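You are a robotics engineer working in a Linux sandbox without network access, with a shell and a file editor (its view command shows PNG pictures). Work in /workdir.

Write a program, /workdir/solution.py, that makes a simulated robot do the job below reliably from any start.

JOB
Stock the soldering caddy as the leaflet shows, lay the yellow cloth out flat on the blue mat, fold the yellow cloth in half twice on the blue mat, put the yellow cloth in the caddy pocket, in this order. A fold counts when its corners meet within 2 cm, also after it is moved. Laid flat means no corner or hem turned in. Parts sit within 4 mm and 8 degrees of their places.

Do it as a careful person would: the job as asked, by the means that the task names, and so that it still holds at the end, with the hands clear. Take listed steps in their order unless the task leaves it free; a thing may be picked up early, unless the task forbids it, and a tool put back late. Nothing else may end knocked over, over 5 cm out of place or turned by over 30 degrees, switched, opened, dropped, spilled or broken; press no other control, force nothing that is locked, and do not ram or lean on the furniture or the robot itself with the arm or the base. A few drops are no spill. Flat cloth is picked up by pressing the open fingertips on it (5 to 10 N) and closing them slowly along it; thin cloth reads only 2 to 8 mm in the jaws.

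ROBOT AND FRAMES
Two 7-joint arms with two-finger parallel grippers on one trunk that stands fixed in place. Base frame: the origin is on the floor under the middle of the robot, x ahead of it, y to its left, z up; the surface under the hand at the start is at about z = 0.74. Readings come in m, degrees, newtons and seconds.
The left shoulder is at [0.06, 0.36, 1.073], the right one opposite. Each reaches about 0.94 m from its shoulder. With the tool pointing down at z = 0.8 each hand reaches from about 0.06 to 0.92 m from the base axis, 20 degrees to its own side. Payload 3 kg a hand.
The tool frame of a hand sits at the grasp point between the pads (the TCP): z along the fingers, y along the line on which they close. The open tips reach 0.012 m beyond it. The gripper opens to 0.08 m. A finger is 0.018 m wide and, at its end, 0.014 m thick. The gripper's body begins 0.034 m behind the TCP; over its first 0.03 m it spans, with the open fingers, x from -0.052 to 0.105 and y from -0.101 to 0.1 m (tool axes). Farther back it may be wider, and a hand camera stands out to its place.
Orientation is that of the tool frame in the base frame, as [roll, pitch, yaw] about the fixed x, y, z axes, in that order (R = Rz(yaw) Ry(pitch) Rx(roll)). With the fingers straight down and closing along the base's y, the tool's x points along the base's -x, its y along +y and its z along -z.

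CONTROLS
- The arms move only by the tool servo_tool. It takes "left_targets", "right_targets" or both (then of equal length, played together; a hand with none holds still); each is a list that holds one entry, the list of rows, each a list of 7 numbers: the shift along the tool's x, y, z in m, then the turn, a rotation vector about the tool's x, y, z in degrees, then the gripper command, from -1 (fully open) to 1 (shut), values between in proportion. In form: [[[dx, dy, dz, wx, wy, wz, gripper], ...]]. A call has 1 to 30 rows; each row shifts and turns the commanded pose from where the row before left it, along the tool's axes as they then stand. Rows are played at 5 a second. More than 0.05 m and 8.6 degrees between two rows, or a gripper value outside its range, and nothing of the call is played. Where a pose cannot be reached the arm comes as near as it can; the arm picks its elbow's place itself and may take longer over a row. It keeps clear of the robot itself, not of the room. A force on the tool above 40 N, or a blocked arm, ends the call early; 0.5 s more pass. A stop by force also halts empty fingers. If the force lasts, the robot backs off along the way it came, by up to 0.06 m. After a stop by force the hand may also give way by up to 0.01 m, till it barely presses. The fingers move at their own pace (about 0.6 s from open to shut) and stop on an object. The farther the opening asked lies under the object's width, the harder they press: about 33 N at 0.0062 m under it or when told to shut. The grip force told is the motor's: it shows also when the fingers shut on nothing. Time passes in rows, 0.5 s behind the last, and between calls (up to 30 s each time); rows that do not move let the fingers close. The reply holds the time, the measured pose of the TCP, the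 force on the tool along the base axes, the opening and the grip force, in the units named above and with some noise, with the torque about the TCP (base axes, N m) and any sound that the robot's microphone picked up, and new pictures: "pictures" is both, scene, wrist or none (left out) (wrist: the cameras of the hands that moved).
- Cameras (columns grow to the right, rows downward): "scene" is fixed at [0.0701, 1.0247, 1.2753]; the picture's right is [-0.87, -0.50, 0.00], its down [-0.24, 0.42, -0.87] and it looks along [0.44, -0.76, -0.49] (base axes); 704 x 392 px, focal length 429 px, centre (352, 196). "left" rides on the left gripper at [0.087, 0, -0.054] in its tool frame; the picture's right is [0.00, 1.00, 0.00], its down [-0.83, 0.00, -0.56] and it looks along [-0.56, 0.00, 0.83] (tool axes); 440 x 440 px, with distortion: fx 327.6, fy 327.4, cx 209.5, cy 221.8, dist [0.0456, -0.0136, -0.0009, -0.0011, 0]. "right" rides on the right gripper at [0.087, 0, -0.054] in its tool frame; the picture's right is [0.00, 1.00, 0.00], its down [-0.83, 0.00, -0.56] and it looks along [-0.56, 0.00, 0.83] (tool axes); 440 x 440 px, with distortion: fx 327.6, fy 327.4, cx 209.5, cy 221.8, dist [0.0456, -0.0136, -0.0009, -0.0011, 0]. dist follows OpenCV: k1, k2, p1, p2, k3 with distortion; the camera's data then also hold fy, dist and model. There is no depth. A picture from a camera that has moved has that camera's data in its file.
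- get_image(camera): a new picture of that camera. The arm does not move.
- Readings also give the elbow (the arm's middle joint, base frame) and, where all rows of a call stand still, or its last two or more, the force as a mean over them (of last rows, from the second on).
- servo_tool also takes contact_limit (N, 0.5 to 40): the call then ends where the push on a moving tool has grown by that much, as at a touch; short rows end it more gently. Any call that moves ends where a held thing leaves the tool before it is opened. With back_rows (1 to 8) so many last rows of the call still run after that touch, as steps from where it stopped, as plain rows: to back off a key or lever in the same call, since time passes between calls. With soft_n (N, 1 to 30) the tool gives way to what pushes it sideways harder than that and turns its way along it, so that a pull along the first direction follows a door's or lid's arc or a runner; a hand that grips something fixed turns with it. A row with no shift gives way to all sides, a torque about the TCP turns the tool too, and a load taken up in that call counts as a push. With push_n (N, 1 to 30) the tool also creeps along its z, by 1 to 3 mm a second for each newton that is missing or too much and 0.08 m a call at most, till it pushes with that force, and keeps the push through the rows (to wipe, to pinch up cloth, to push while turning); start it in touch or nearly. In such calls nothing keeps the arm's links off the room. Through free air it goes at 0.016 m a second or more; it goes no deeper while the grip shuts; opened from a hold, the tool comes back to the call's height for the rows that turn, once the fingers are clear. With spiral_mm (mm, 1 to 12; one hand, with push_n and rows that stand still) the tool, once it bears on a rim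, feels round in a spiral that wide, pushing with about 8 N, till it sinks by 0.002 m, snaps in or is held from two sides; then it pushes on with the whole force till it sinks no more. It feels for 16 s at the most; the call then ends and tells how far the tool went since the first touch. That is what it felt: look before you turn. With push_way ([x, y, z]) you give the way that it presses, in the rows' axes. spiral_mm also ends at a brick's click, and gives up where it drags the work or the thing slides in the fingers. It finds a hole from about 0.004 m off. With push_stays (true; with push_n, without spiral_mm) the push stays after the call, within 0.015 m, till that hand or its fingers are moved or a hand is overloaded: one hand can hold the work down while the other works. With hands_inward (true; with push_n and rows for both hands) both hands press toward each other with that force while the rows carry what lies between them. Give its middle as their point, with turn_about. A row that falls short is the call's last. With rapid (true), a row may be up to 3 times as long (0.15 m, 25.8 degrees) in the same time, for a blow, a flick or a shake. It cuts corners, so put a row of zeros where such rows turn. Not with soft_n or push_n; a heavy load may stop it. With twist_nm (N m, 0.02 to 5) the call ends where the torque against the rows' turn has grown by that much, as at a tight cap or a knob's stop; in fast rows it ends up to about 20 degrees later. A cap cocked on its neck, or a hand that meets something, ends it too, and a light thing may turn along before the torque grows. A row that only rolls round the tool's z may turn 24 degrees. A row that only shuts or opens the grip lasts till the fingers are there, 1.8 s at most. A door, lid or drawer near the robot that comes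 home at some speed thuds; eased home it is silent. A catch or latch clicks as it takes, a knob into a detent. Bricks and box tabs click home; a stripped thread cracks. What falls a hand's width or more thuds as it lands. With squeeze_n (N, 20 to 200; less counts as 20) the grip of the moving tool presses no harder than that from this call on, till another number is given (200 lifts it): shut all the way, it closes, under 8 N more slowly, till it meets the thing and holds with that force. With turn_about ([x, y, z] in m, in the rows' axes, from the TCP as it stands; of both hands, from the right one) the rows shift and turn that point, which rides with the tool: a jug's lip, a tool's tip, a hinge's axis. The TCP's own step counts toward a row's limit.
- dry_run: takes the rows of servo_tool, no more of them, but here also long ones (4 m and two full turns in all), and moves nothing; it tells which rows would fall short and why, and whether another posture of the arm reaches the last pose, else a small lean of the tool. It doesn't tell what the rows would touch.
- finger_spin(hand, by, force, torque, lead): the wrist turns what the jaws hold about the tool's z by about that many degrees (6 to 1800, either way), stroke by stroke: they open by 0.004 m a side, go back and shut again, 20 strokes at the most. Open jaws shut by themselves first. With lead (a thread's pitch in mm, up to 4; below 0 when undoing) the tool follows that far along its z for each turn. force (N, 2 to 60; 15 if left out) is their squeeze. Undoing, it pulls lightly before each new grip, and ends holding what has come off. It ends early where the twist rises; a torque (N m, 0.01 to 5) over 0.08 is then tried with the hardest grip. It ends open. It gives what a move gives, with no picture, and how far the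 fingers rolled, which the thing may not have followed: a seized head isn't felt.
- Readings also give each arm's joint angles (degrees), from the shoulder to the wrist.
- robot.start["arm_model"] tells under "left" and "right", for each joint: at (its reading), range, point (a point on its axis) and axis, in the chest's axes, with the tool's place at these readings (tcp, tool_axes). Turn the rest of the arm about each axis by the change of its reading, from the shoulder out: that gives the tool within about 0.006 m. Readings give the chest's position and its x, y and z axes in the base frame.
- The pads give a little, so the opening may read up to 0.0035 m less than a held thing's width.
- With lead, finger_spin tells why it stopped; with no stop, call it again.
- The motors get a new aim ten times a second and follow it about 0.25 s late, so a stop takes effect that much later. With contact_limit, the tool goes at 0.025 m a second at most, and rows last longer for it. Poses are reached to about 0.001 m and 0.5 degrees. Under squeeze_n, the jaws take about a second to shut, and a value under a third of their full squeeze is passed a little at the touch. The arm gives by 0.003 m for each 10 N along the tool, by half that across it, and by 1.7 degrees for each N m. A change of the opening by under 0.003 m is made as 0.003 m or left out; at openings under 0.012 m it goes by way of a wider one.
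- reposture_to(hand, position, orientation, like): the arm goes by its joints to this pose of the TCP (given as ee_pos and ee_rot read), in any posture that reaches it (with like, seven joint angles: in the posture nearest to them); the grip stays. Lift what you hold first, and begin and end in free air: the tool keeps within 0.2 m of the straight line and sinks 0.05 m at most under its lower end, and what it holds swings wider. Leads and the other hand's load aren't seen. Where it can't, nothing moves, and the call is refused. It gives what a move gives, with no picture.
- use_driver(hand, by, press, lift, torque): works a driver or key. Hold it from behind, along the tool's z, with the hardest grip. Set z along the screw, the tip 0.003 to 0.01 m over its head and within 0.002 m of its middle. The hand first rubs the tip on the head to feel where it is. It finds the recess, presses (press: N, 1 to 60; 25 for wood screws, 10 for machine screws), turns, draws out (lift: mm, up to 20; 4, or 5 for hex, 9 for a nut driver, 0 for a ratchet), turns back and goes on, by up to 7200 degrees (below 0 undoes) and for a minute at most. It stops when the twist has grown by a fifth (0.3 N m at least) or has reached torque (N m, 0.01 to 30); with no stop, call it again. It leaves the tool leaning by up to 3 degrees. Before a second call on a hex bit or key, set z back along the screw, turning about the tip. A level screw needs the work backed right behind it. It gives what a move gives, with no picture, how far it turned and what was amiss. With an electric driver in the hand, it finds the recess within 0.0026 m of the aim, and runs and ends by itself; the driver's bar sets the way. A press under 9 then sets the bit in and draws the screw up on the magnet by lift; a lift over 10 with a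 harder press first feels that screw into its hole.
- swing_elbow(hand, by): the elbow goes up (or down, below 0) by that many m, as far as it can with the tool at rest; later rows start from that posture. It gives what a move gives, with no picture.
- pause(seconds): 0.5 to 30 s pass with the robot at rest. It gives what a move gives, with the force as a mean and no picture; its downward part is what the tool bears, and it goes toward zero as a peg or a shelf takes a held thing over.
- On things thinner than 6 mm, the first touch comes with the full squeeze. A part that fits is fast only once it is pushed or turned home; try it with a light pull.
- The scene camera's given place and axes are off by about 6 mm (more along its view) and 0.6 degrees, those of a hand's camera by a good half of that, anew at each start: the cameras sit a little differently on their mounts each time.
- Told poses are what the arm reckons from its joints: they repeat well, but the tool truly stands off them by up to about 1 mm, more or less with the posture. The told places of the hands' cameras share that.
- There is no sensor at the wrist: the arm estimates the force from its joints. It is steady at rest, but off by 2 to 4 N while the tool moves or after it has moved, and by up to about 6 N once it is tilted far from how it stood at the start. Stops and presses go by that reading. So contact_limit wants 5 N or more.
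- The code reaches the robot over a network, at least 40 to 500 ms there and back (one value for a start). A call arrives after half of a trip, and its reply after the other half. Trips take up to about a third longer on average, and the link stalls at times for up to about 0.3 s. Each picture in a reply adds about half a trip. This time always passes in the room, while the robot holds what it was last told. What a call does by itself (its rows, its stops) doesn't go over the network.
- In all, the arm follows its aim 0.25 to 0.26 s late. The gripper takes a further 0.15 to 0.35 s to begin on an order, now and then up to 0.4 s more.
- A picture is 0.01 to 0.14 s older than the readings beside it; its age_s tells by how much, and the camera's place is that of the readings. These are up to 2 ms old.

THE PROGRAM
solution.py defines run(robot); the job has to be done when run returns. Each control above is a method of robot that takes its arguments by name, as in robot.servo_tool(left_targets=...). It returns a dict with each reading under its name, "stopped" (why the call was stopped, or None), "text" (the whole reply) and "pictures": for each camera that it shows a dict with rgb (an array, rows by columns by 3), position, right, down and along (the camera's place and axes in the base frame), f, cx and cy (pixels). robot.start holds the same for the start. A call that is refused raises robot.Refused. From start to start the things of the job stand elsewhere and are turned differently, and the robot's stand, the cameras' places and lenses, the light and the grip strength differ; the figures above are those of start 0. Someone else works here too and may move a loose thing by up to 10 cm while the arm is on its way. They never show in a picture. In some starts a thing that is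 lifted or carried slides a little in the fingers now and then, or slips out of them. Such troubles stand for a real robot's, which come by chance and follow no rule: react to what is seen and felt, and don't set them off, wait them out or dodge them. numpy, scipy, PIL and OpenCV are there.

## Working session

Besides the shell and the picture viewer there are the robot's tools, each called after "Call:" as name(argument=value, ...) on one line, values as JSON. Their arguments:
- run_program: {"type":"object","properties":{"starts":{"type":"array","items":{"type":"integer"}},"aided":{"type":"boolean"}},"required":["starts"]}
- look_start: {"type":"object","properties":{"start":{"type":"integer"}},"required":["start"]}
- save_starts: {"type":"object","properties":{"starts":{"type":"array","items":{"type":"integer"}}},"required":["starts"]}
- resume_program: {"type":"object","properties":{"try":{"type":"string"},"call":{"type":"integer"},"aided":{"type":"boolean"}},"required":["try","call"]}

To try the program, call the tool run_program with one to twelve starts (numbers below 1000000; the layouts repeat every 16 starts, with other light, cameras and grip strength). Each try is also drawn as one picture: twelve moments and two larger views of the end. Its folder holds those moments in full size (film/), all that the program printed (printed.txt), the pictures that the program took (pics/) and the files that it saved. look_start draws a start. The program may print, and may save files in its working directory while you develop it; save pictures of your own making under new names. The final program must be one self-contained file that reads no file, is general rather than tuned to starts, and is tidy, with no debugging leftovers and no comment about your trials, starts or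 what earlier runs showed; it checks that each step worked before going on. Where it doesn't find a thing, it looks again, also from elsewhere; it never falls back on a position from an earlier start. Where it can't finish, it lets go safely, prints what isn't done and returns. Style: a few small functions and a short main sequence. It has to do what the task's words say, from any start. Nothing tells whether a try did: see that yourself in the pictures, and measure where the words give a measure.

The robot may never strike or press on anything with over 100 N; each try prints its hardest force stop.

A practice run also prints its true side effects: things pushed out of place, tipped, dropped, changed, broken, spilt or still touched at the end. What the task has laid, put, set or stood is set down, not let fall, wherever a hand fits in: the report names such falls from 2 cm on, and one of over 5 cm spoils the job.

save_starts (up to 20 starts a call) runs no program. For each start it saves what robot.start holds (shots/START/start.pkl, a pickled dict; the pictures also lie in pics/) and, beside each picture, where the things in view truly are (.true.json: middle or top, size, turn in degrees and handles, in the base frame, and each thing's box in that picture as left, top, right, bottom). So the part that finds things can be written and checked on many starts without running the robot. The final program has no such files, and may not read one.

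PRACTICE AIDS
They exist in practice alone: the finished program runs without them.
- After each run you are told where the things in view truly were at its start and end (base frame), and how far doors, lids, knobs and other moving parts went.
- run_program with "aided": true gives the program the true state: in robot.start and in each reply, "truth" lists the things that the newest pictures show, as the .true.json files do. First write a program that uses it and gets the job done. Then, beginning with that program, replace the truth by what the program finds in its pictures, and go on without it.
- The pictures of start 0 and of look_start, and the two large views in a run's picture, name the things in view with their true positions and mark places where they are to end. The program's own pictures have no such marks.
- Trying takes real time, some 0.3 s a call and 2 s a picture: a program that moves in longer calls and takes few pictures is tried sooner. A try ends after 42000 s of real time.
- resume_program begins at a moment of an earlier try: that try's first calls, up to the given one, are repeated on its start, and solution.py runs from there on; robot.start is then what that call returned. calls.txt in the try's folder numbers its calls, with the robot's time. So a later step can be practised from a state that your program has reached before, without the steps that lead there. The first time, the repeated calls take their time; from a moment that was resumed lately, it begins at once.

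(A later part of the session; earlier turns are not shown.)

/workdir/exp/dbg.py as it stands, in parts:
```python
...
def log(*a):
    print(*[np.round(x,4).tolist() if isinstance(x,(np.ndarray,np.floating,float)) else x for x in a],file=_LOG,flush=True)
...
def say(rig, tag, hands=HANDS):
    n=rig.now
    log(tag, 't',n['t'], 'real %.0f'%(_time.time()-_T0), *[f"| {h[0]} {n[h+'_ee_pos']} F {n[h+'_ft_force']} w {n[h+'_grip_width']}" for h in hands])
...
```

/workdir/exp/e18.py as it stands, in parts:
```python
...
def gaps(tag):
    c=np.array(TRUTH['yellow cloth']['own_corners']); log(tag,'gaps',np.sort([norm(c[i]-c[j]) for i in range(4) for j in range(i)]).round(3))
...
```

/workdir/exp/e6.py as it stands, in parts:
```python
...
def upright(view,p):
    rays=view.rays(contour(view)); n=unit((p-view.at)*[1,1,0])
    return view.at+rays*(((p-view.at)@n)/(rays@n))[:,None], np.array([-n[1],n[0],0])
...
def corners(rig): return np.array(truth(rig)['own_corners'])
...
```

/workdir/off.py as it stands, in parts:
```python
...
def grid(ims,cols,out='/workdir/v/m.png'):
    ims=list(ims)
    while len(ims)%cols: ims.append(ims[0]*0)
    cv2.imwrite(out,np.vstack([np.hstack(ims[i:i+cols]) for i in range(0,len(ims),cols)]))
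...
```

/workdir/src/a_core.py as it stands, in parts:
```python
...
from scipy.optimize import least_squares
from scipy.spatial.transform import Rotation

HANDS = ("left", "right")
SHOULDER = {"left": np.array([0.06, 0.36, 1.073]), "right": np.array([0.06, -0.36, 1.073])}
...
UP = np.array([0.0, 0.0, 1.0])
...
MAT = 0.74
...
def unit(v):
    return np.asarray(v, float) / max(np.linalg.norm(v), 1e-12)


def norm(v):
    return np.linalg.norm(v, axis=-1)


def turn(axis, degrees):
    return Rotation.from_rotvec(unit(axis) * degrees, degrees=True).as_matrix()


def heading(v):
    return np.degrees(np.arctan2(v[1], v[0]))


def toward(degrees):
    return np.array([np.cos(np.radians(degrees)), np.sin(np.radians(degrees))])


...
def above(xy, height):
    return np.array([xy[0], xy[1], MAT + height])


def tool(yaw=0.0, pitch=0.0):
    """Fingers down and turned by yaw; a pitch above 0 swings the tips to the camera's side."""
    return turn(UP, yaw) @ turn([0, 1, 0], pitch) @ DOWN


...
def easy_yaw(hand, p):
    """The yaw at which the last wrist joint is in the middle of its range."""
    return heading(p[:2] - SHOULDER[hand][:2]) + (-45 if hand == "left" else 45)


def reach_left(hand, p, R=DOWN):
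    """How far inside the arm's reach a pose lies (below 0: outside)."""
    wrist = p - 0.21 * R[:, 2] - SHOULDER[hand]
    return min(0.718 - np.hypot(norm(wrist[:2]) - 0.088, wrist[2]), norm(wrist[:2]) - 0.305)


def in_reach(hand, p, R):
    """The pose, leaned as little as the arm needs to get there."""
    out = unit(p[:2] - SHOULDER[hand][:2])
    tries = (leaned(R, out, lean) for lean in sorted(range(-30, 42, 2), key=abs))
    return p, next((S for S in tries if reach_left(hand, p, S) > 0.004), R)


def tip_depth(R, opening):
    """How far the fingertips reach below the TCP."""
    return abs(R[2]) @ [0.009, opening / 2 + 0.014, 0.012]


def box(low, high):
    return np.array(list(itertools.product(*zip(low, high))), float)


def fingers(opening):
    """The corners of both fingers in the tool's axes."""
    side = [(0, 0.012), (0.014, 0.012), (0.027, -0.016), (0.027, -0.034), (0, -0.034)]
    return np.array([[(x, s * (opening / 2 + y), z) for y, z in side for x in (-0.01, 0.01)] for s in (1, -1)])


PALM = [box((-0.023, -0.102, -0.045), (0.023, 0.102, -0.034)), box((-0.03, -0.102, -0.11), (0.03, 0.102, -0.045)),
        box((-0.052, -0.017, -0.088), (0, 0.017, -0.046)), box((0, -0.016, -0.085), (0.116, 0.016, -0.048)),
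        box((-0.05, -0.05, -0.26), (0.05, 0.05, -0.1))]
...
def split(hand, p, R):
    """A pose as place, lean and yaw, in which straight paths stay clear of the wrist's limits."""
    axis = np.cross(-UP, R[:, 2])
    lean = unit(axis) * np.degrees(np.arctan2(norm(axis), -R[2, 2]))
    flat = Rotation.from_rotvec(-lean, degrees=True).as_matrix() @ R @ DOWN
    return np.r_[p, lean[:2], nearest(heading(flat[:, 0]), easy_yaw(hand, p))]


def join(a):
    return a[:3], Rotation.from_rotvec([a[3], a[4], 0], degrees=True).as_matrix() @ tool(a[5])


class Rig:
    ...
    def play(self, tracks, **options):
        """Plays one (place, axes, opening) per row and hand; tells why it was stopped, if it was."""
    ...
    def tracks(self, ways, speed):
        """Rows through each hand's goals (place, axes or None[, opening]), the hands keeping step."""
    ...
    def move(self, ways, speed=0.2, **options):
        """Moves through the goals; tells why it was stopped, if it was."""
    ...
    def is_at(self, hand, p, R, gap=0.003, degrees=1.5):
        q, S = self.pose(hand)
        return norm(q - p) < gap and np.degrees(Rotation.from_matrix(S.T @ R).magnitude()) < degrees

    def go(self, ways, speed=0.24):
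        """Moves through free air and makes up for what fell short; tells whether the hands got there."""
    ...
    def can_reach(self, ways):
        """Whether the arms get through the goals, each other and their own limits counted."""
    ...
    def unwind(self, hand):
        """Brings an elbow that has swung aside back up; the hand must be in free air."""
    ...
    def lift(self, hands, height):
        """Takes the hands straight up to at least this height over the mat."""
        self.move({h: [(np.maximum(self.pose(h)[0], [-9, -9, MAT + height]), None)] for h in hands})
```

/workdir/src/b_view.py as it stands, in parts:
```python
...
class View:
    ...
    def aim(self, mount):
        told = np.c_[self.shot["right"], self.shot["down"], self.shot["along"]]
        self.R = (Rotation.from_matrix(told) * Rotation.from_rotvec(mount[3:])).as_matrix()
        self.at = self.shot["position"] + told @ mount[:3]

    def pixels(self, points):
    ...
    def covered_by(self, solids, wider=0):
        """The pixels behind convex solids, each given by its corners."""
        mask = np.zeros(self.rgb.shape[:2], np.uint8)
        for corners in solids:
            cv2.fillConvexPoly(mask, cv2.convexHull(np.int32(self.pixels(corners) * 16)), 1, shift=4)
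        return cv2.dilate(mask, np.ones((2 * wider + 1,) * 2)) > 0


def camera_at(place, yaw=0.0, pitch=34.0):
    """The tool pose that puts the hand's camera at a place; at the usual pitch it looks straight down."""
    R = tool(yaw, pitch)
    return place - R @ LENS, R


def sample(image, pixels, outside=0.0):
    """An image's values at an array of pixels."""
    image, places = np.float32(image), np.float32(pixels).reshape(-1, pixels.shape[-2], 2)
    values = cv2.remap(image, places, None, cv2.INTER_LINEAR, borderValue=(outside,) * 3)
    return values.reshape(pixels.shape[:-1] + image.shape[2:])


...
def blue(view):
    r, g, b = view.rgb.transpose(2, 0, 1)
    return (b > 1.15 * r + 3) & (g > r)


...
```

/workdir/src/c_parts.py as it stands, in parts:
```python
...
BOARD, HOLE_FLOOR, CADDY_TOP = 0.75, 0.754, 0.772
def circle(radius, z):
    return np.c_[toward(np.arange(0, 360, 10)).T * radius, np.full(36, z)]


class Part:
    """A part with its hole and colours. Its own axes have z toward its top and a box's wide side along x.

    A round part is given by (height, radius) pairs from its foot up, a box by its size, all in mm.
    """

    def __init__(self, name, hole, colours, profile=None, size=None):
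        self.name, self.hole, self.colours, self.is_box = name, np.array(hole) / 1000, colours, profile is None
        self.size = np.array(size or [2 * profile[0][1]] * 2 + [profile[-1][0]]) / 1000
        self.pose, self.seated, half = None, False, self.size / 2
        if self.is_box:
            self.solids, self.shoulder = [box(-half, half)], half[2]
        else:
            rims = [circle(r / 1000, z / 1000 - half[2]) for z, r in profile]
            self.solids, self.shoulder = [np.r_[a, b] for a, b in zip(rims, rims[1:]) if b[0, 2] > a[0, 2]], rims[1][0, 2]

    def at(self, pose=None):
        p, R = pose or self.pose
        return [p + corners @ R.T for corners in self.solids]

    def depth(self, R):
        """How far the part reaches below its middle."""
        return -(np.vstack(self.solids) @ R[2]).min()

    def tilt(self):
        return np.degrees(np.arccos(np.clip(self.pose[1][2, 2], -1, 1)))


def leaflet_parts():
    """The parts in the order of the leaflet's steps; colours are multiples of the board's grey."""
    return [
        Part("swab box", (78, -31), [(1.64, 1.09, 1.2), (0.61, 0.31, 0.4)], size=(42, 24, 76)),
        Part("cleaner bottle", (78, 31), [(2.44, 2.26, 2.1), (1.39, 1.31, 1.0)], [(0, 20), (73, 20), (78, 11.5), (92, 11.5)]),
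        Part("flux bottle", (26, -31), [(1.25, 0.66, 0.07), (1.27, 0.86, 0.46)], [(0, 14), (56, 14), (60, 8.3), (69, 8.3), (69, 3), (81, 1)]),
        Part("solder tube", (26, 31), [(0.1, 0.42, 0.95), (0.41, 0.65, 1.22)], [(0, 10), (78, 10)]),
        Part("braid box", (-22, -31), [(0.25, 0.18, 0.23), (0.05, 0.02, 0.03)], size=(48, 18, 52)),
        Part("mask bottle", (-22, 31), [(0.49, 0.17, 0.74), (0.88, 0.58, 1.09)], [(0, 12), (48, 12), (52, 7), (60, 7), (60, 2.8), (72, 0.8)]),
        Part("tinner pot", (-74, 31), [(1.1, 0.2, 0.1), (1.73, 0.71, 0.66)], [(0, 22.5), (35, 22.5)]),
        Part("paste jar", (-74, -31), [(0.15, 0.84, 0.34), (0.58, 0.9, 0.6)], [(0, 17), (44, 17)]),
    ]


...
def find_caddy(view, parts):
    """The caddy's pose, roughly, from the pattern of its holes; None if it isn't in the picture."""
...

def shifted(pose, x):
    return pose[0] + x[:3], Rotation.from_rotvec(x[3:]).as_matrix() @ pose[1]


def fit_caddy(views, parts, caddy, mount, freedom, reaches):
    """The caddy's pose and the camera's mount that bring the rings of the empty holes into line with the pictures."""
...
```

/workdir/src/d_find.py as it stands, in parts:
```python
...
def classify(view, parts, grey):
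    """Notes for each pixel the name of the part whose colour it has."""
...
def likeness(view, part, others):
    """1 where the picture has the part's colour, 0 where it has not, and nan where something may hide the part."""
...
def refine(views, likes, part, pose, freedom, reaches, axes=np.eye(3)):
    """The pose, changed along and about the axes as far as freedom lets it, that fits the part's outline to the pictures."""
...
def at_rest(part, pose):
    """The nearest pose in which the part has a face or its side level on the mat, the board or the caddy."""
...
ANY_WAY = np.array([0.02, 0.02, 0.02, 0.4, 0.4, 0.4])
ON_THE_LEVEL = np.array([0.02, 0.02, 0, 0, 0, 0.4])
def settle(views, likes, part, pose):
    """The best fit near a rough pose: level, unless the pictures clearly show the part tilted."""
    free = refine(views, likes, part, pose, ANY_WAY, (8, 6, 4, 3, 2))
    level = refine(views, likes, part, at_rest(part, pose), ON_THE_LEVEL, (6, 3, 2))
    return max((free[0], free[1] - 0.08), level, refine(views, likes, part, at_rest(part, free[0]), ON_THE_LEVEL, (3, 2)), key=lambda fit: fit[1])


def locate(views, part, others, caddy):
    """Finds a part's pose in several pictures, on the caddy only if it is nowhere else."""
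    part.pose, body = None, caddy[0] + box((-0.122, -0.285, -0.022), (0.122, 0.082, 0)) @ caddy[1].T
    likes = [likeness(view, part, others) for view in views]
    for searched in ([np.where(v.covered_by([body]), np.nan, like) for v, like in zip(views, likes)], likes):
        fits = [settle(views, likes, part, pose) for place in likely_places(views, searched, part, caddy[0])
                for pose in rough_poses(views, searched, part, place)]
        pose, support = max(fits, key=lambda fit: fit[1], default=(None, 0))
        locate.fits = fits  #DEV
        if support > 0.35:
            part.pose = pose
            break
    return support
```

```bash
cd /workdir && python3 - <<'E'
s=open('/workdir/src/c_parts.py').read()
s=s.replace("[(0, 20), (73, 20), (78, 11.5), (92, 11.5)]","[(0, 20), (74.5, 20), (79, 11), (92, 11)]").replace("[(0, 14), (56, 14), (60, 8.3), (69, 8.3), (69, 3), (81, 1)]","[(0, 14), (54, 14), (58, 8), (66, 8), (66, 4), (81, 1)]").replace("(60, 2.8), (72, 0.8)]","(60, 3.5), (72, 1)]")
s=s.replace("[(0, 10), (78, 10)])","[(0, 10), (78, 10)], lid=8)").replace("[(0, 22.5), (35, 22.5)])","[(0, 22.5), (35, 22.5)], lid=8)").replace("[(0, 17), (44, 17)])","[(0, 17), (44, 17)], lid=10)")
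s=s.replace("profile=None, size=None):","profile=None, size=None, lid=0):").replace("self.pose, self.seated, half = None, False, self.size / 2","self.pose, self.seated, self.lid, half = None, False, lid / 1000, self.size / 2")
s=s.replace("a box by its size, all in mm.","a box by its size, a lid by its height, all in mm.")
s=s.replace('''def shifted(pose, x):
    return pose[0] + x[:3], Rotation.from_rotvec(x[3:]).as_matrix() @ pose[1]


''','')
s=s.replace("return [p + corners @ R.T for corners in self.solids]","return [p + corners @ R.T for corners in self.solids]")
open('/workdir/src/c_parts.py','w').write(s)
s=open('/workdir/src/a_core.py').read()
s=s.replace('''def tool(yaw''','''def compose(a, b):
    """A pose given in the axes of another; a pose is a place and axes."""
    return a[0] + a[1] @ b[0], a[1] @ b[1]


def inverse(pose):
    return -pose[0] @ pose[1], pose[1].T


def shifted(pose, x):
    return pose[0] + x[:3], Rotation.from_rotvec(x[3:]).as_matrix() @ pose[1]


def placed(points, pose):
    return pose[0] + points @ pose[1].T


def raised(pose, by):
    return pose[0] + UP * by, pose[1]


def angle_between(R, S):
    return np.degrees(Rotation.from_matrix(S.T @ R).magnitude())


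def tool(yaw''').replace("np.degrees(Rotation.from_matrix(S.T @ R).magnitude()) < degrees","angle_between(R, S) < degrees").replace("from scipy.spatial.transform","from scipy.spatial import ConvexHull\nfrom scipy.spatial.transform")
open('/workdir/src/a_core.py','w').write(s)
s=open('/workdir/src/d_find.py').read()
s+='''

def top_mark(view, part, pose):
    """How clearly a picture shows a box's label or a lid's seam where this pose has it."""
    eye, (wide, deep, tall) = (view.at - pose[0]) @ pose[1], part.size
    if part.is_box:
        spots = np.array([[(x * wide, np.sign(eye[1]) * deep / 2, z * tall) for x in np.linspace(-0.35, 0.35, 15)] for z in (0.2, 0.27, -0.2, -0.27)])
        shades = sample(view.rgb[..., 1], view.pixels(placed(spots, pose)), np.nan).mean(1) + 20
        return np.nan_to_num(np.log(shades[:2].sum() / shades[2:].sum())) * max(abs(unit(eye)[1]) - 0.2, 0)
    spots = np.array([circle(wide / 2, tall / 2 - part.lid + z) for z in np.arange(-0.0025, 0.0026, 0.0005)])
    facing = spots[0, :, :2] @ unit(eye[:2]) > wide / 3
    shades = sample(view.rgb.max(2), view.pixels(placed(spots[:, facing], pose)), np.nan) + 1
    return np.nan_to_num(np.median((shades[:-4] + shades[4:]) / 2 / shades[2:-2] - 1, 1)).max()


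def find_top(views, part):
    """Turns the pose of a box or can end for end, as its label or lid tells; in doubt it is taken to be upright."""
    turns = (0, 180, 90, 270)[:4 if part.is_box and part.size[2] < 1.2 * part.size[0] else 2]
    if part.is_box or part.lid:
        poses = [(part.pose[0], part.pose[1] @ turn([0, 1, 0], a)) for a in turns]
        marks = [sum(top_mark(view, part, pose) for view in views) + 0.02 * pose[1][2, 2] for pose in poses]
        log("  top", part.name, np.array(marks))  #DEV
        part.pose = poses[np.argmax(marks)]
'''
s=s.replace('''            part.pose = pose
            break
    return support''','''            part.pose = pose
            find_top(views if part.is_box else [], part)
            if part.pose[1][:, 0] @ pose[1][:, 2] ** 1 > 0.5 or part.pose[1][:, 0] @ pose[1][:, 2] < -0.5:
                part.pose = settle(views, likes, part, part.pose)[0]
            break
    return support''').replace('''            if part.pose[1][:, 0] @ pose[1][:, 2] ** 1 > 0.5 or part.pose[1][:, 0] @ pose[1][:, 2] < -0.5:
                part.pose = settle(views, likes, part, part.pose)[0]
''','''            part.pose, support = settle(views, likes, part, part.pose)
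''')
open('/workdir/src/d_find.py','w').write(s)
E
cat > src/d_bench.py <<'E'
# ---------------------------------------------------------------- the bench

CELL = 0.002
LEVELS = MAT + 0.0001 + np.r_[np.arange(0, 0.11, 0.002), np.arange(0.11, 0.28, 0.01)]
FIXTURES = [box((-0.135, -0.285, -0.032), (0.135, 0.215, -0.022)), box((-0.122, -0.285, -0.03), (0.122, 0.082, -0.012)),
            box((-0.106, -0.271, -0.02), (0.106, 0.065, 0))]


class Bench:
    """Where the caddy and the parts are, and where the mat has been seen to be free."""

    def __init__(self, caddy, parts, views):
        self.caddy, self.parts = caddy, parts
        board = placed(np.mgrid[-0.12:0.12:0.005, 0.085:0.205:0.005, -0.022:-0.021].reshape(3, -1).T, caddy)
        self.grey = np.nanmedian(np.vstack([sample(view.rgb, view.pixels(board), np.nan) for view in views]), 0)
        self.grid = np.mgrid[-0.36:0.46:CELL, -0.4:0.66:CELL, 0:1][..., 0].transpose(1, 2, 0) + above(caddy[0], 0)
        self.free = self.grid[..., 0] < caddy[0][0] + 0.15

    def note(self, view):
        self.free |= sample(blue(view) & ~view.covered_by(view.fingers, 3), view.pixels(self.grid)) > 0.5
        return classify(view, self.parts, self.grey)

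    def cells(self, points):
        return (points[..., :2] - self.grid[0, 0, :2]) / CELL

    def footprint(self, corners):
        mask = np.zeros(self.free.shape, np.uint8)
        return cv2.fillConvexPoly(mask, cv2.convexHull(np.int32(self.cells(corners)[:, ::-1] * 16)), 1, shift=4) > 0

    def heights(self, parts):
        """The height of everything on the bench; what is not known behind the board is taken to rise like the leaflet."""
        solids = [solid for part in parts if part.pose for solid in part.at()]
        for solid in solids:
            self.free |= cv2.dilate(np.uint8(self.footprint(solid)), np.ones((7, 7))) > 0
        heights = MAT + np.clip(2.7 * CELL * (cv2.distanceTransform(np.uint8(~self.free), cv2.DIST_L2, 5) - 1), 0, 0.265)
        for solid in [placed(corners, self.caddy) for corners in FIXTURES] + solids:
            faces, under = ConvexHull(solid).equations, self.footprint(solid)
            faces = faces[faces[:, 2] > 0.05]
            heights[under] = np.maximum(heights[under], ((self.grid[under][:, :2] @ faces[:, :2].T + faces[:, 3]) / -faces[:, 2]).min(1))
        return heights

    def seat(self, part, yaw):
        return compose(self.caddy, (np.r_[part.hole, HOLE_FLOOR - CADDY_TOP + part.size[2] / 2], turn(UP, yaw)))


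def skin(solids, step):
    """Points all over the faces of convex solids."""
    weights = np.array([(a, b, 40 - a - b) for a in range(41) for b in range(41 - a)]) / 40
    points = np.vstack([weights @ corners[face] for corners in solids for face in ConvexHull(corners).simplices])
    return points[np.unique(np.round(points / step), axis=0, return_index=True)[1]]


PALM_SKIN, FINGER_SKIN = skin(PALM, 0.008), skin(fingers(1e-6)[:1], 0.003)


class Terrain:
    """The room that the bench leaves to a hand that comes straight down."""

    def __init__(self, bench, parts):
        self.bench, heights = bench, bench.heights(parts)
        self.gaps = np.array([0 * heights] + [cv2.distanceTransform(np.uint8(heights < z), cv2.DIST_L2, 5) * CELL for z in LEVELS], np.float32)

    def room(self, points):
        """The level distance from each point to anything that is as high."""
        i, j = np.clip(np.int32(self.bench.cells(points) + 0.5), 0, np.array(self.gaps.shape[1:]) - 1).T
        return self.gaps[np.searchsorted(LEVELS, points[:, 2]), i, j] - CELL / 2

    def room_for_hand(self, pose, opening):
        finger = FINGER_SKIN + [0, opening / 2, 0]
        return min(self.room(placed(np.r_[finger, finger * [1, -1, 1]], raised(pose, -0.001))).min(),
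                   self.room(placed(PALM_SKIN, raised(pose, -0.003))).min() - 0.005)
E
cat > src/d_stock.py <<'E'
# ---------------------------------------------------------------- stocking: looking

def look_around(rig, caddy, yaws=(70, -50, -170)):
    """Pictures of the board and the mat round it from three sides."""
    rig.lift(["left"], 0.19)
    middle, views = placed(np.array([0, 0.16, 0]), caddy)[:2], []
    for yaw in sorted(yaws, key=lambda yaw: abs(yaw - 120 * np.sign(split("left", *rig.pose("left"))[5] + 50) + 50)):
        rig.go({"left": [(*camera_at(above(middle - toward(yaw) * 0.15, 0.4), yaw, 13), 0.08)]})
        views.append(rig.view("left"))
    return views


def meet_bench(rig):
    """Finds the caddy, uses its holes to set the left camera's mount right, and finds the parts."""
    parts = leaflet_parts()
    rig.lift(HANDS, 0.3)
    rig.go({"right": [(np.array([0.45, -0.42, 1.05]), tool(0), 0.08)]})
    for place in ((0.4, 0.25, 1.17), (0.4, 0.05, 1.17), (0.4, 0.5, 1.17), (0.48, 0.25, 1.12), (0.3, 0.25, 1.2)):
        rig.go({"left": [(*camera_at(np.array(place), 0, 18), 0.08)]})
        views = [rig.view("left")]
        caddy = find_caddy(views[0], parts)
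        if caddy:
            break
    else:
        raise Unfinished("the caddy was not found")
    for yaw in (70, -50, -170):
        rig.go({"left": [(above(caddy[0], 0.17), tool(yaw))]})
        views.append(rig.view("left"))
    views += look_around(rig, caddy)
    freedom = np.array([0.01, 0.01, 0.0002, 0, 0, 0.05, 0.004, 0.004, 0.004, 0.007, 0.007, 0.007])
    caddy, rig.mount["left"] = fit_caddy(views[1:], parts, caddy, np.zeros(6), freedom, (14, 8, 4, 2, 2))
    log("caddy", caddy[0], heading(caddy[1][:, 0]), rig.mount["left"])  #DEV
    views[0].aim(rig.mount["left"])
    bench = Bench(caddy, parts, views[-3:])
    survey(bench, [bench.note(view) for view in views][-3:])
    return bench


def shows(view, part, others):
    """The share of the part's upper body that has its colour in a picture; nan if it can't be seen there."""
    spots = np.array([(x, y, part.shoulder - z) for x in (-0.004, 0.004) for y in (-0.004, 0.004) for z in (0.002, 0.008)])
    return np.mean(sample(likeness(view, part, others), view.pixels(placed(spots, part.pose)), np.nan))


def survey(bench, views):
    """Checks the seated parts and finds the others."""
    for part in bench.parts:
        part.seated = part.seated and sum(shows(view, part, bench.parts) < 0.4 for view in views) < 2
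    for part in (part for part in bench.parts if not part.seated):
        part.pose = None
    for part in (part for part in bench.parts if not part.seated):
        support = locate(views, part, bench.parts, bench.caddy)
        part.seated = bool(part.pose) and norm(part.pose[0] - bench.seat(part, 0)[0]) < 0.005 and part.tilt() < 8
        tell(part, "survey %.2f" % support)  #DEV


def look_again(rig, bench, part, earlier=()):
    """Takes a close look at a part; tells whether it and its neighbours are still where they were."""
    view, before = bench.note(rig.view("left")), part.pose
    views = [view, *earlier]
    freedom = ANY_WAY if earlier else ON_THE_LEVEL
    part.pose, support = refine(views, [likeness(v, part, bench.parts) for v in views], part, before, freedom, (10, 5, 3, 2))
    if not part.is_box:
        find_top([view], part)
    gone = [other.name for other in bench.parts if other.pose and not other.seated and shows(view, other, bench.parts) < 0.2]
    tell(part, "again %.2f moved %s gone %s" % (support, np.round((part.pose[0] - before[0]) * 1000, 1), gone))  #DEV
    return support > 0.25 and not gone


# ---------------------------------------------------------------- stocking: planning

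SLACK_IN, SLACK_OUT = 0.012, 0.006
CRUISE = 0.195


def ease(terrain, pose, opening):
    """How comfortably the left hand comes down to a pose; below 0 it can't."""
    p, R = pose
    lean, reach = np.degrees(np.arccos(min(-R[2, 2], 1))), min(reach_left("left", q, R) for q in (p, above(p, CRUISE)))
    wrist = 150 - abs(split("left", p, R)[5] - easy_yaw("left", p - 0.21 * R[:, 2]))
    room = terrain.room_for_hand(pose, opening) if lean < 62 and reach > 0 and wrist > 0 else 0
    if room < 0.0015:
        return -9
    return 1 + 150 * min(room, 0.007) + 8 * min(reach, 0.03) + min(wrist, 50) / 200 - lean / 90


def grips_on(part):
    """The tool poses that hold a part, each with the width held and a worth; a round part is gripped level."""
    p, R = part.pose
    if not part.is_box and part.tilt() > 2:
        R = R @ turn(UP, heading(R[2]))
    depths = {min(depth, part.shoulder) for depth in (0.001, 0.009, 0.018, 0.03)}
    for spin, pitch, depth in itertools.product(range(0, 360, 90 if part.is_box else 15), range(-135, 136, 15), depths):
        q, S = compose((p, R), (UP * (part.shoulder - depth), tool(spin, pitch)))
        width = part.size[0 if spin % 180 else 1]
        if S[2, 2] < -0.47 and abs(S[2, 1]) < 0.3:
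            q[2] = max(q[2], p[2] - part.depth(R) + 0.004 + tip_depth(S, width + SLACK_IN))
            yield (q, S), width, 0.3 * (depth > 0.005) - 5 * depth - abs(S[2, 1])


def free_spots(bench, terrain):
    """Places on the mat beside the board with room round them."""
    spots = placed(np.mgrid[-0.1:0.2:0.02, 0.275:0.43:0.02, -0.018:-0.017].reshape(3, -1).T, bench.caddy)
    worths = np.minimum(terrain.room(spots), 0.11) - 0.2 * abs(norm(spots[:, :2] - SHOULDER["left"][:2]) - 0.5)
    return [spots[i] for i in np.argsort(-worths)[[0, 6]]]


def goals_for(bench, terrain, part, seat):
    """Where to take a part next, as lists of poses, the best list first: into its hole, upright on the mat, or lying there."""
    if seat and part.tilt() < 2:
        yield [bench.seat(part, yaw) for yaw in ((90, 270) if part.is_box else range(0, 360, 15))]
    for R in (np.eye(3), at_rest(part, part.pose)[1] if 45 < part.tilt() < 135 else turn([1, 0, 0], 90)):
        poses = [(above(spot, part.depth(R)), turn(UP, yaw) @ R) for spot in free_spots(bench, terrain) for yaw in range(0, 360, 30)]
        yield [(p, R) for p, R in poses if R[:2, 2] @ unit(p[:2] - SHOULDER["left"][:2]) > -0.2]


def path_between(start, end):
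    """Straight up, across at a safe height, and straight down."""
    return [(above(start[0], max(CRUISE, start[0][2] - MAT)), start[1]), (above(end[0], CRUISE), end[1]), end]


def plan_shift(rig, bench, part, seat):
    """The best grip (in the part's axes), its width and the part's goal; None if the hand can't get at it."""
    here, there = Terrain(bench, bench.parts), Terrain(bench, [other for other in bench.parts if other is not part])
    picks = [(worth + ease(here, pose, width + SLACK_IN), pose, width) for pose, width, worth in grips_on(part)]
    picks = [(worth, pose, compose(inverse(part.pose), pose), width) for worth, pose, width in sorted(picks, key=lambda pick: -pick[0]) if worth > 0]
    for goals in goals_for(bench, there, part, seat):
        plans = []
        for worth, pose, grip, width in [pick for pick in picks if (goals[0][1] @ pick[2][1])[2, 2] < -0.47][:40]:
            for goal in goals:
                end = compose(goal, grip)
                comfort = ease(there, end, width + SLACK_OUT) - angle_between(pose[1], end[1]) / 900
                plans += [(worth + comfort, pose, end, (grip, width, goal))] * bool(comfort > 0)
        plans.sort(key=lambda plan: -plan[0])
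        for worth, pose, end, plan in [plans[i] for i in (0, 1, 3, 7, 15, 30, 60, 120) if i < len(plans)]:
            ways = {"left": path_between(rig.pose("left"), pose) + path_between(pose, end)}
            high = [row[:2] for row in rig.tracks(ways, 0.24)["left"] if row[0][2] > MAT + CRUISE - 0.001]
            if min(there.room_for_hand(row, 0.08) for row in high) > 0.004 and rig.can_reach(ways):
                log("  plan", part.name, "%.2f" % worth, len(picks), len(plans), "pick", split("left", *pose).round(3), "%.4f" % here.room_for_hand(pose, plan[1] + SLACK_IN), "put", split("left", *end).round(3), "%.4f" % there.room_for_hand(end, plan[1] + SLACK_OUT))  #DEV
                return plan


# ---------------------------------------------------------------- stocking: moving a part

def come_above(rig, pose, opening):
    ways = path_between(rig.pose("left"), pose)[:2]
    arrived = rig.go({"left": [ways[0], (*ways[1], opening)]})
    rig.unwind("left")
    return arrived


def feel_down(rig, pose, last, opening):
    """Goes down to a pose, the last stretch by touch; tells how far above it the hand ended."""
    if not rig.move({"left": [(*raised(pose, last + 0.02), opening), raised(pose, last)]}, 0.12):
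        rig.move({"left": [(*pose, opening)]}, 0.05, contact_limit=7)
    return rig.pose("left")[0][2] - pose[0][2]


def release(rig, opening):
    """Opens the fingers a little and goes straight up."""
    pose = rig.pose("left")
    rig.play({"left": [(*pose, opening)] * 3})
    rig.move({"left": [raised(pose, 0.008), raised(pose, 0.03), (above(pose[0], CRUISE), None)]}, 0.15)


def take(rig, bench, part, grip, width):
    """Grips the part; tells whether the hand holds it."""
    pose = compose(part.pose, grip)
    rig.go({"left": [(above(pose[0], CRUISE - 0.03), pose[1], width + SLACK_IN)]})
    top = np.vstack(part.at())[:, 2].max()
    if feel_down(rig, pose, top + 0.025 - pose[0][2], width + SLACK_IN) < 0.003:
        rig.play({"left": [(*pose, 0)]}, squeeze_n=20 if part.is_box else 200)
        say(rig, "  gripped %.4f" % width, ["left"])  #DEV
        if -0.005 < rig.width("left") - width < 0.002:
            return True
    release(rig, width + SLACK_IN)


def in_hand(rig, bench, part):
    """Looks at the held part, which may have slid; gives the tool's pose in the part's axes."""
    view, tool_pose, before = bench.note(rig.view("left")), rig.pose("left"), part.pose
    freedom = np.array([0.002, 0.001, 0.006, 0.005, 0.06, 0.01])
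    pose, support = refine([view], [likeness(view, part, bench.parts)], part, before, freedom, (16, 10, 5, 3, 2), tool_pose[1])
    foot = (placed(-UP * part.size[2] / 2, pose) - placed(-UP * part.size[2] / 2, before))
    log("  in hand %.2f" % support, "foot", foot * 1000, "turn", np.degrees(Rotation.from_matrix(pose[1] @ before[1].T).as_rotvec()) @ tool_pose[1], "w", rig.width("left"))  #DEV
    if support > 0.25 and (norm(foot) > 0.002 or angle_between(pose[1], before[1]) > 2.5):
        part.pose = pose
    return view, compose(inverse(part.pose), tool_pose)


def put(rig, bench, part, grip, width, goal):
    """Carries the held part to its goal and sets it down there; tells whether that went as planned."""
    into_hole = norm(goal[0] - bench.seat(part, 0)[0]) < 0.001
    end, last = compose(goal, grip), CADDY_TOP - HOLE_FLOOR + 0.005 if into_hole else 0.012
    if not (come_above(rig, end, 0) and rig.go({"left": [raised(end, last + 0.03)]}, 0.15)):
        return False
    part.pose = compose(rig.pose("left"), inverse(grip))
    view, grip = in_hand(rig, bench, part)
    if into_hole:
        freedom = np.r_[0.001, 0.001, np.zeros(10)]
        error = fit_caddy([view], bench.parts, bench.caddy, rig.mount["left"], freedom, (4, 2, 2))[0][0] - bench.caddy[0]
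        log("  hole", error * 1000)  #DEV
        goal = goal[0] + error, goal[1]
    end = compose(goal, grip)
    short = feel_down(rig, raised(end, -0.002), last, 0) - 0.002
    say(rig, "  down %.4f" % short, ["left"])  #DEV
    if into_hole and short > 0.004:
        rig.play({"left": [(*rig.pose("left"), 0)] * 5}, push_n=8, spiral_mm=3, push_way=(-end[1][2]).tolist())
        short = rig.pose("left")[0][2] - end[0][2]
        say(rig, "  spiral %.4f %s" % (short, rig.now["text"][-300:]), ["left"])  #DEV
    if into_hole and short > 0.004 and rig.width("left") > width - 0.005:
        return None
    release(rig, width + (SLACK_OUT if into_hole else SLACK_IN))
    part.pose, part.seated = goal, into_hole
    return abs(short) < 0.006


def shift(rig, bench, part, seat):
    """Takes a part one step on toward its hole, or just out of the way; tells whether all went as planned."""
    if part.tilt() > 2:
        rig.go({"left": path_between(rig.pose("left"), in_reach("left", part.pose[0], tool(easy_yaw("left", part.pose[0]))))[:1]})
    plan = plan_shift(rig, bench, part, seat)
    if not plan:
        return None
    grip, width, goal = plan
    before = part.pose
    if not (come_above(rig, compose(before, grip), 0.08) and look_again(rig, bench, part)):
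        return False
    if norm(part.pose[0] - before[0]) > 0.004 or angle_between(part.pose[1], before[1]) > 8:
        return True
    return bool(take(rig, bench, part, grip, width) and put(rig, bench, part, grip, width, goal))


def stock(rig, bench):
    """Seats the parts in the leaflet's order."""
    for attempt in range(40):
        part = next((part for part in bench.parts if not part.seated), None)
        done = part and part.pose and shift(rig, bench, part, True)
        if done is None and part and part.pose:
            loose = [other for other in bench.parts if other.pose and not other.seated and other is not part]
            shifts = (shift(rig, bench, other, False) for other in sorted(loose, key=lambda other: norm(other.pose[0] - part.pose[0])))
            done = next((result for result in shifts if result is not None), False)
        if not done:
            survey(bench, [bench.note(view) for view in look_around(rig, bench.caddy)])
            if all(part.seated for part in bench.parts):
                return
    raise Unfinished("not in the caddy: " + ", ".join(part.name for part in bench.parts if not part.seated))
E
grep -n "Unfinished" src/a_core.py | head -2
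```

```text
(no output)
```

```bash
cd /workdir && ls && wc -l src/*.py exp/*.py
```

```text
__pycache__
build.sh
exp
fake.py
m.py
off.py
pics
runs
seq.py
shots
solution.py
src
start0
t_caddy0.py
t_cal.py
t_cls.py
t_col.py
t_dbg.py
t_dry.py
t_dry2.py
t_find.py
t_hov.py
t_once.py
t_pin.py
t_place.py
t_plan.py
t_prof.py
t_rel.py
t_smoke.py
t_train.py
t_train2.py
t_zoom.py
top.py
v
   268 src/a_core.py
   113 src/b_view.py
    52 src/b_view_old.py
    31 src/c_bench.py
    31 src/c_bench_old.py
   102 src/c_parts.py
    96 src/core0.py
    71 src/d_bench.py
   149 src/d_find.py
   247 src/d_stock.py
   285 src/e_cloth.py
    66 src/e_shape.py
   317 src/f_cloth.py
   256 src/f_cloth_021.py
    34 src/view0.py
    17 exp/dbg.py
    20 exp/e1.py
    17 exp/e10.py
    33 exp/e11.py
    25 exp/e12.py
    17 exp/e13.py
    35 exp/e14.py
    20 exp/e15.py
    21 exp/e16.py
    32 exp/e17.py
    21 exp/e18.py
    19 exp/e19.py
    32 exp/e2.py
    23 exp/e3.py
    72 exp/e4.py
    22 exp/e5.py
    83 exp/e6.py
     9 exp/e7.py
    28 exp/e8.py
    41 exp/e9.py
  2705 total
```

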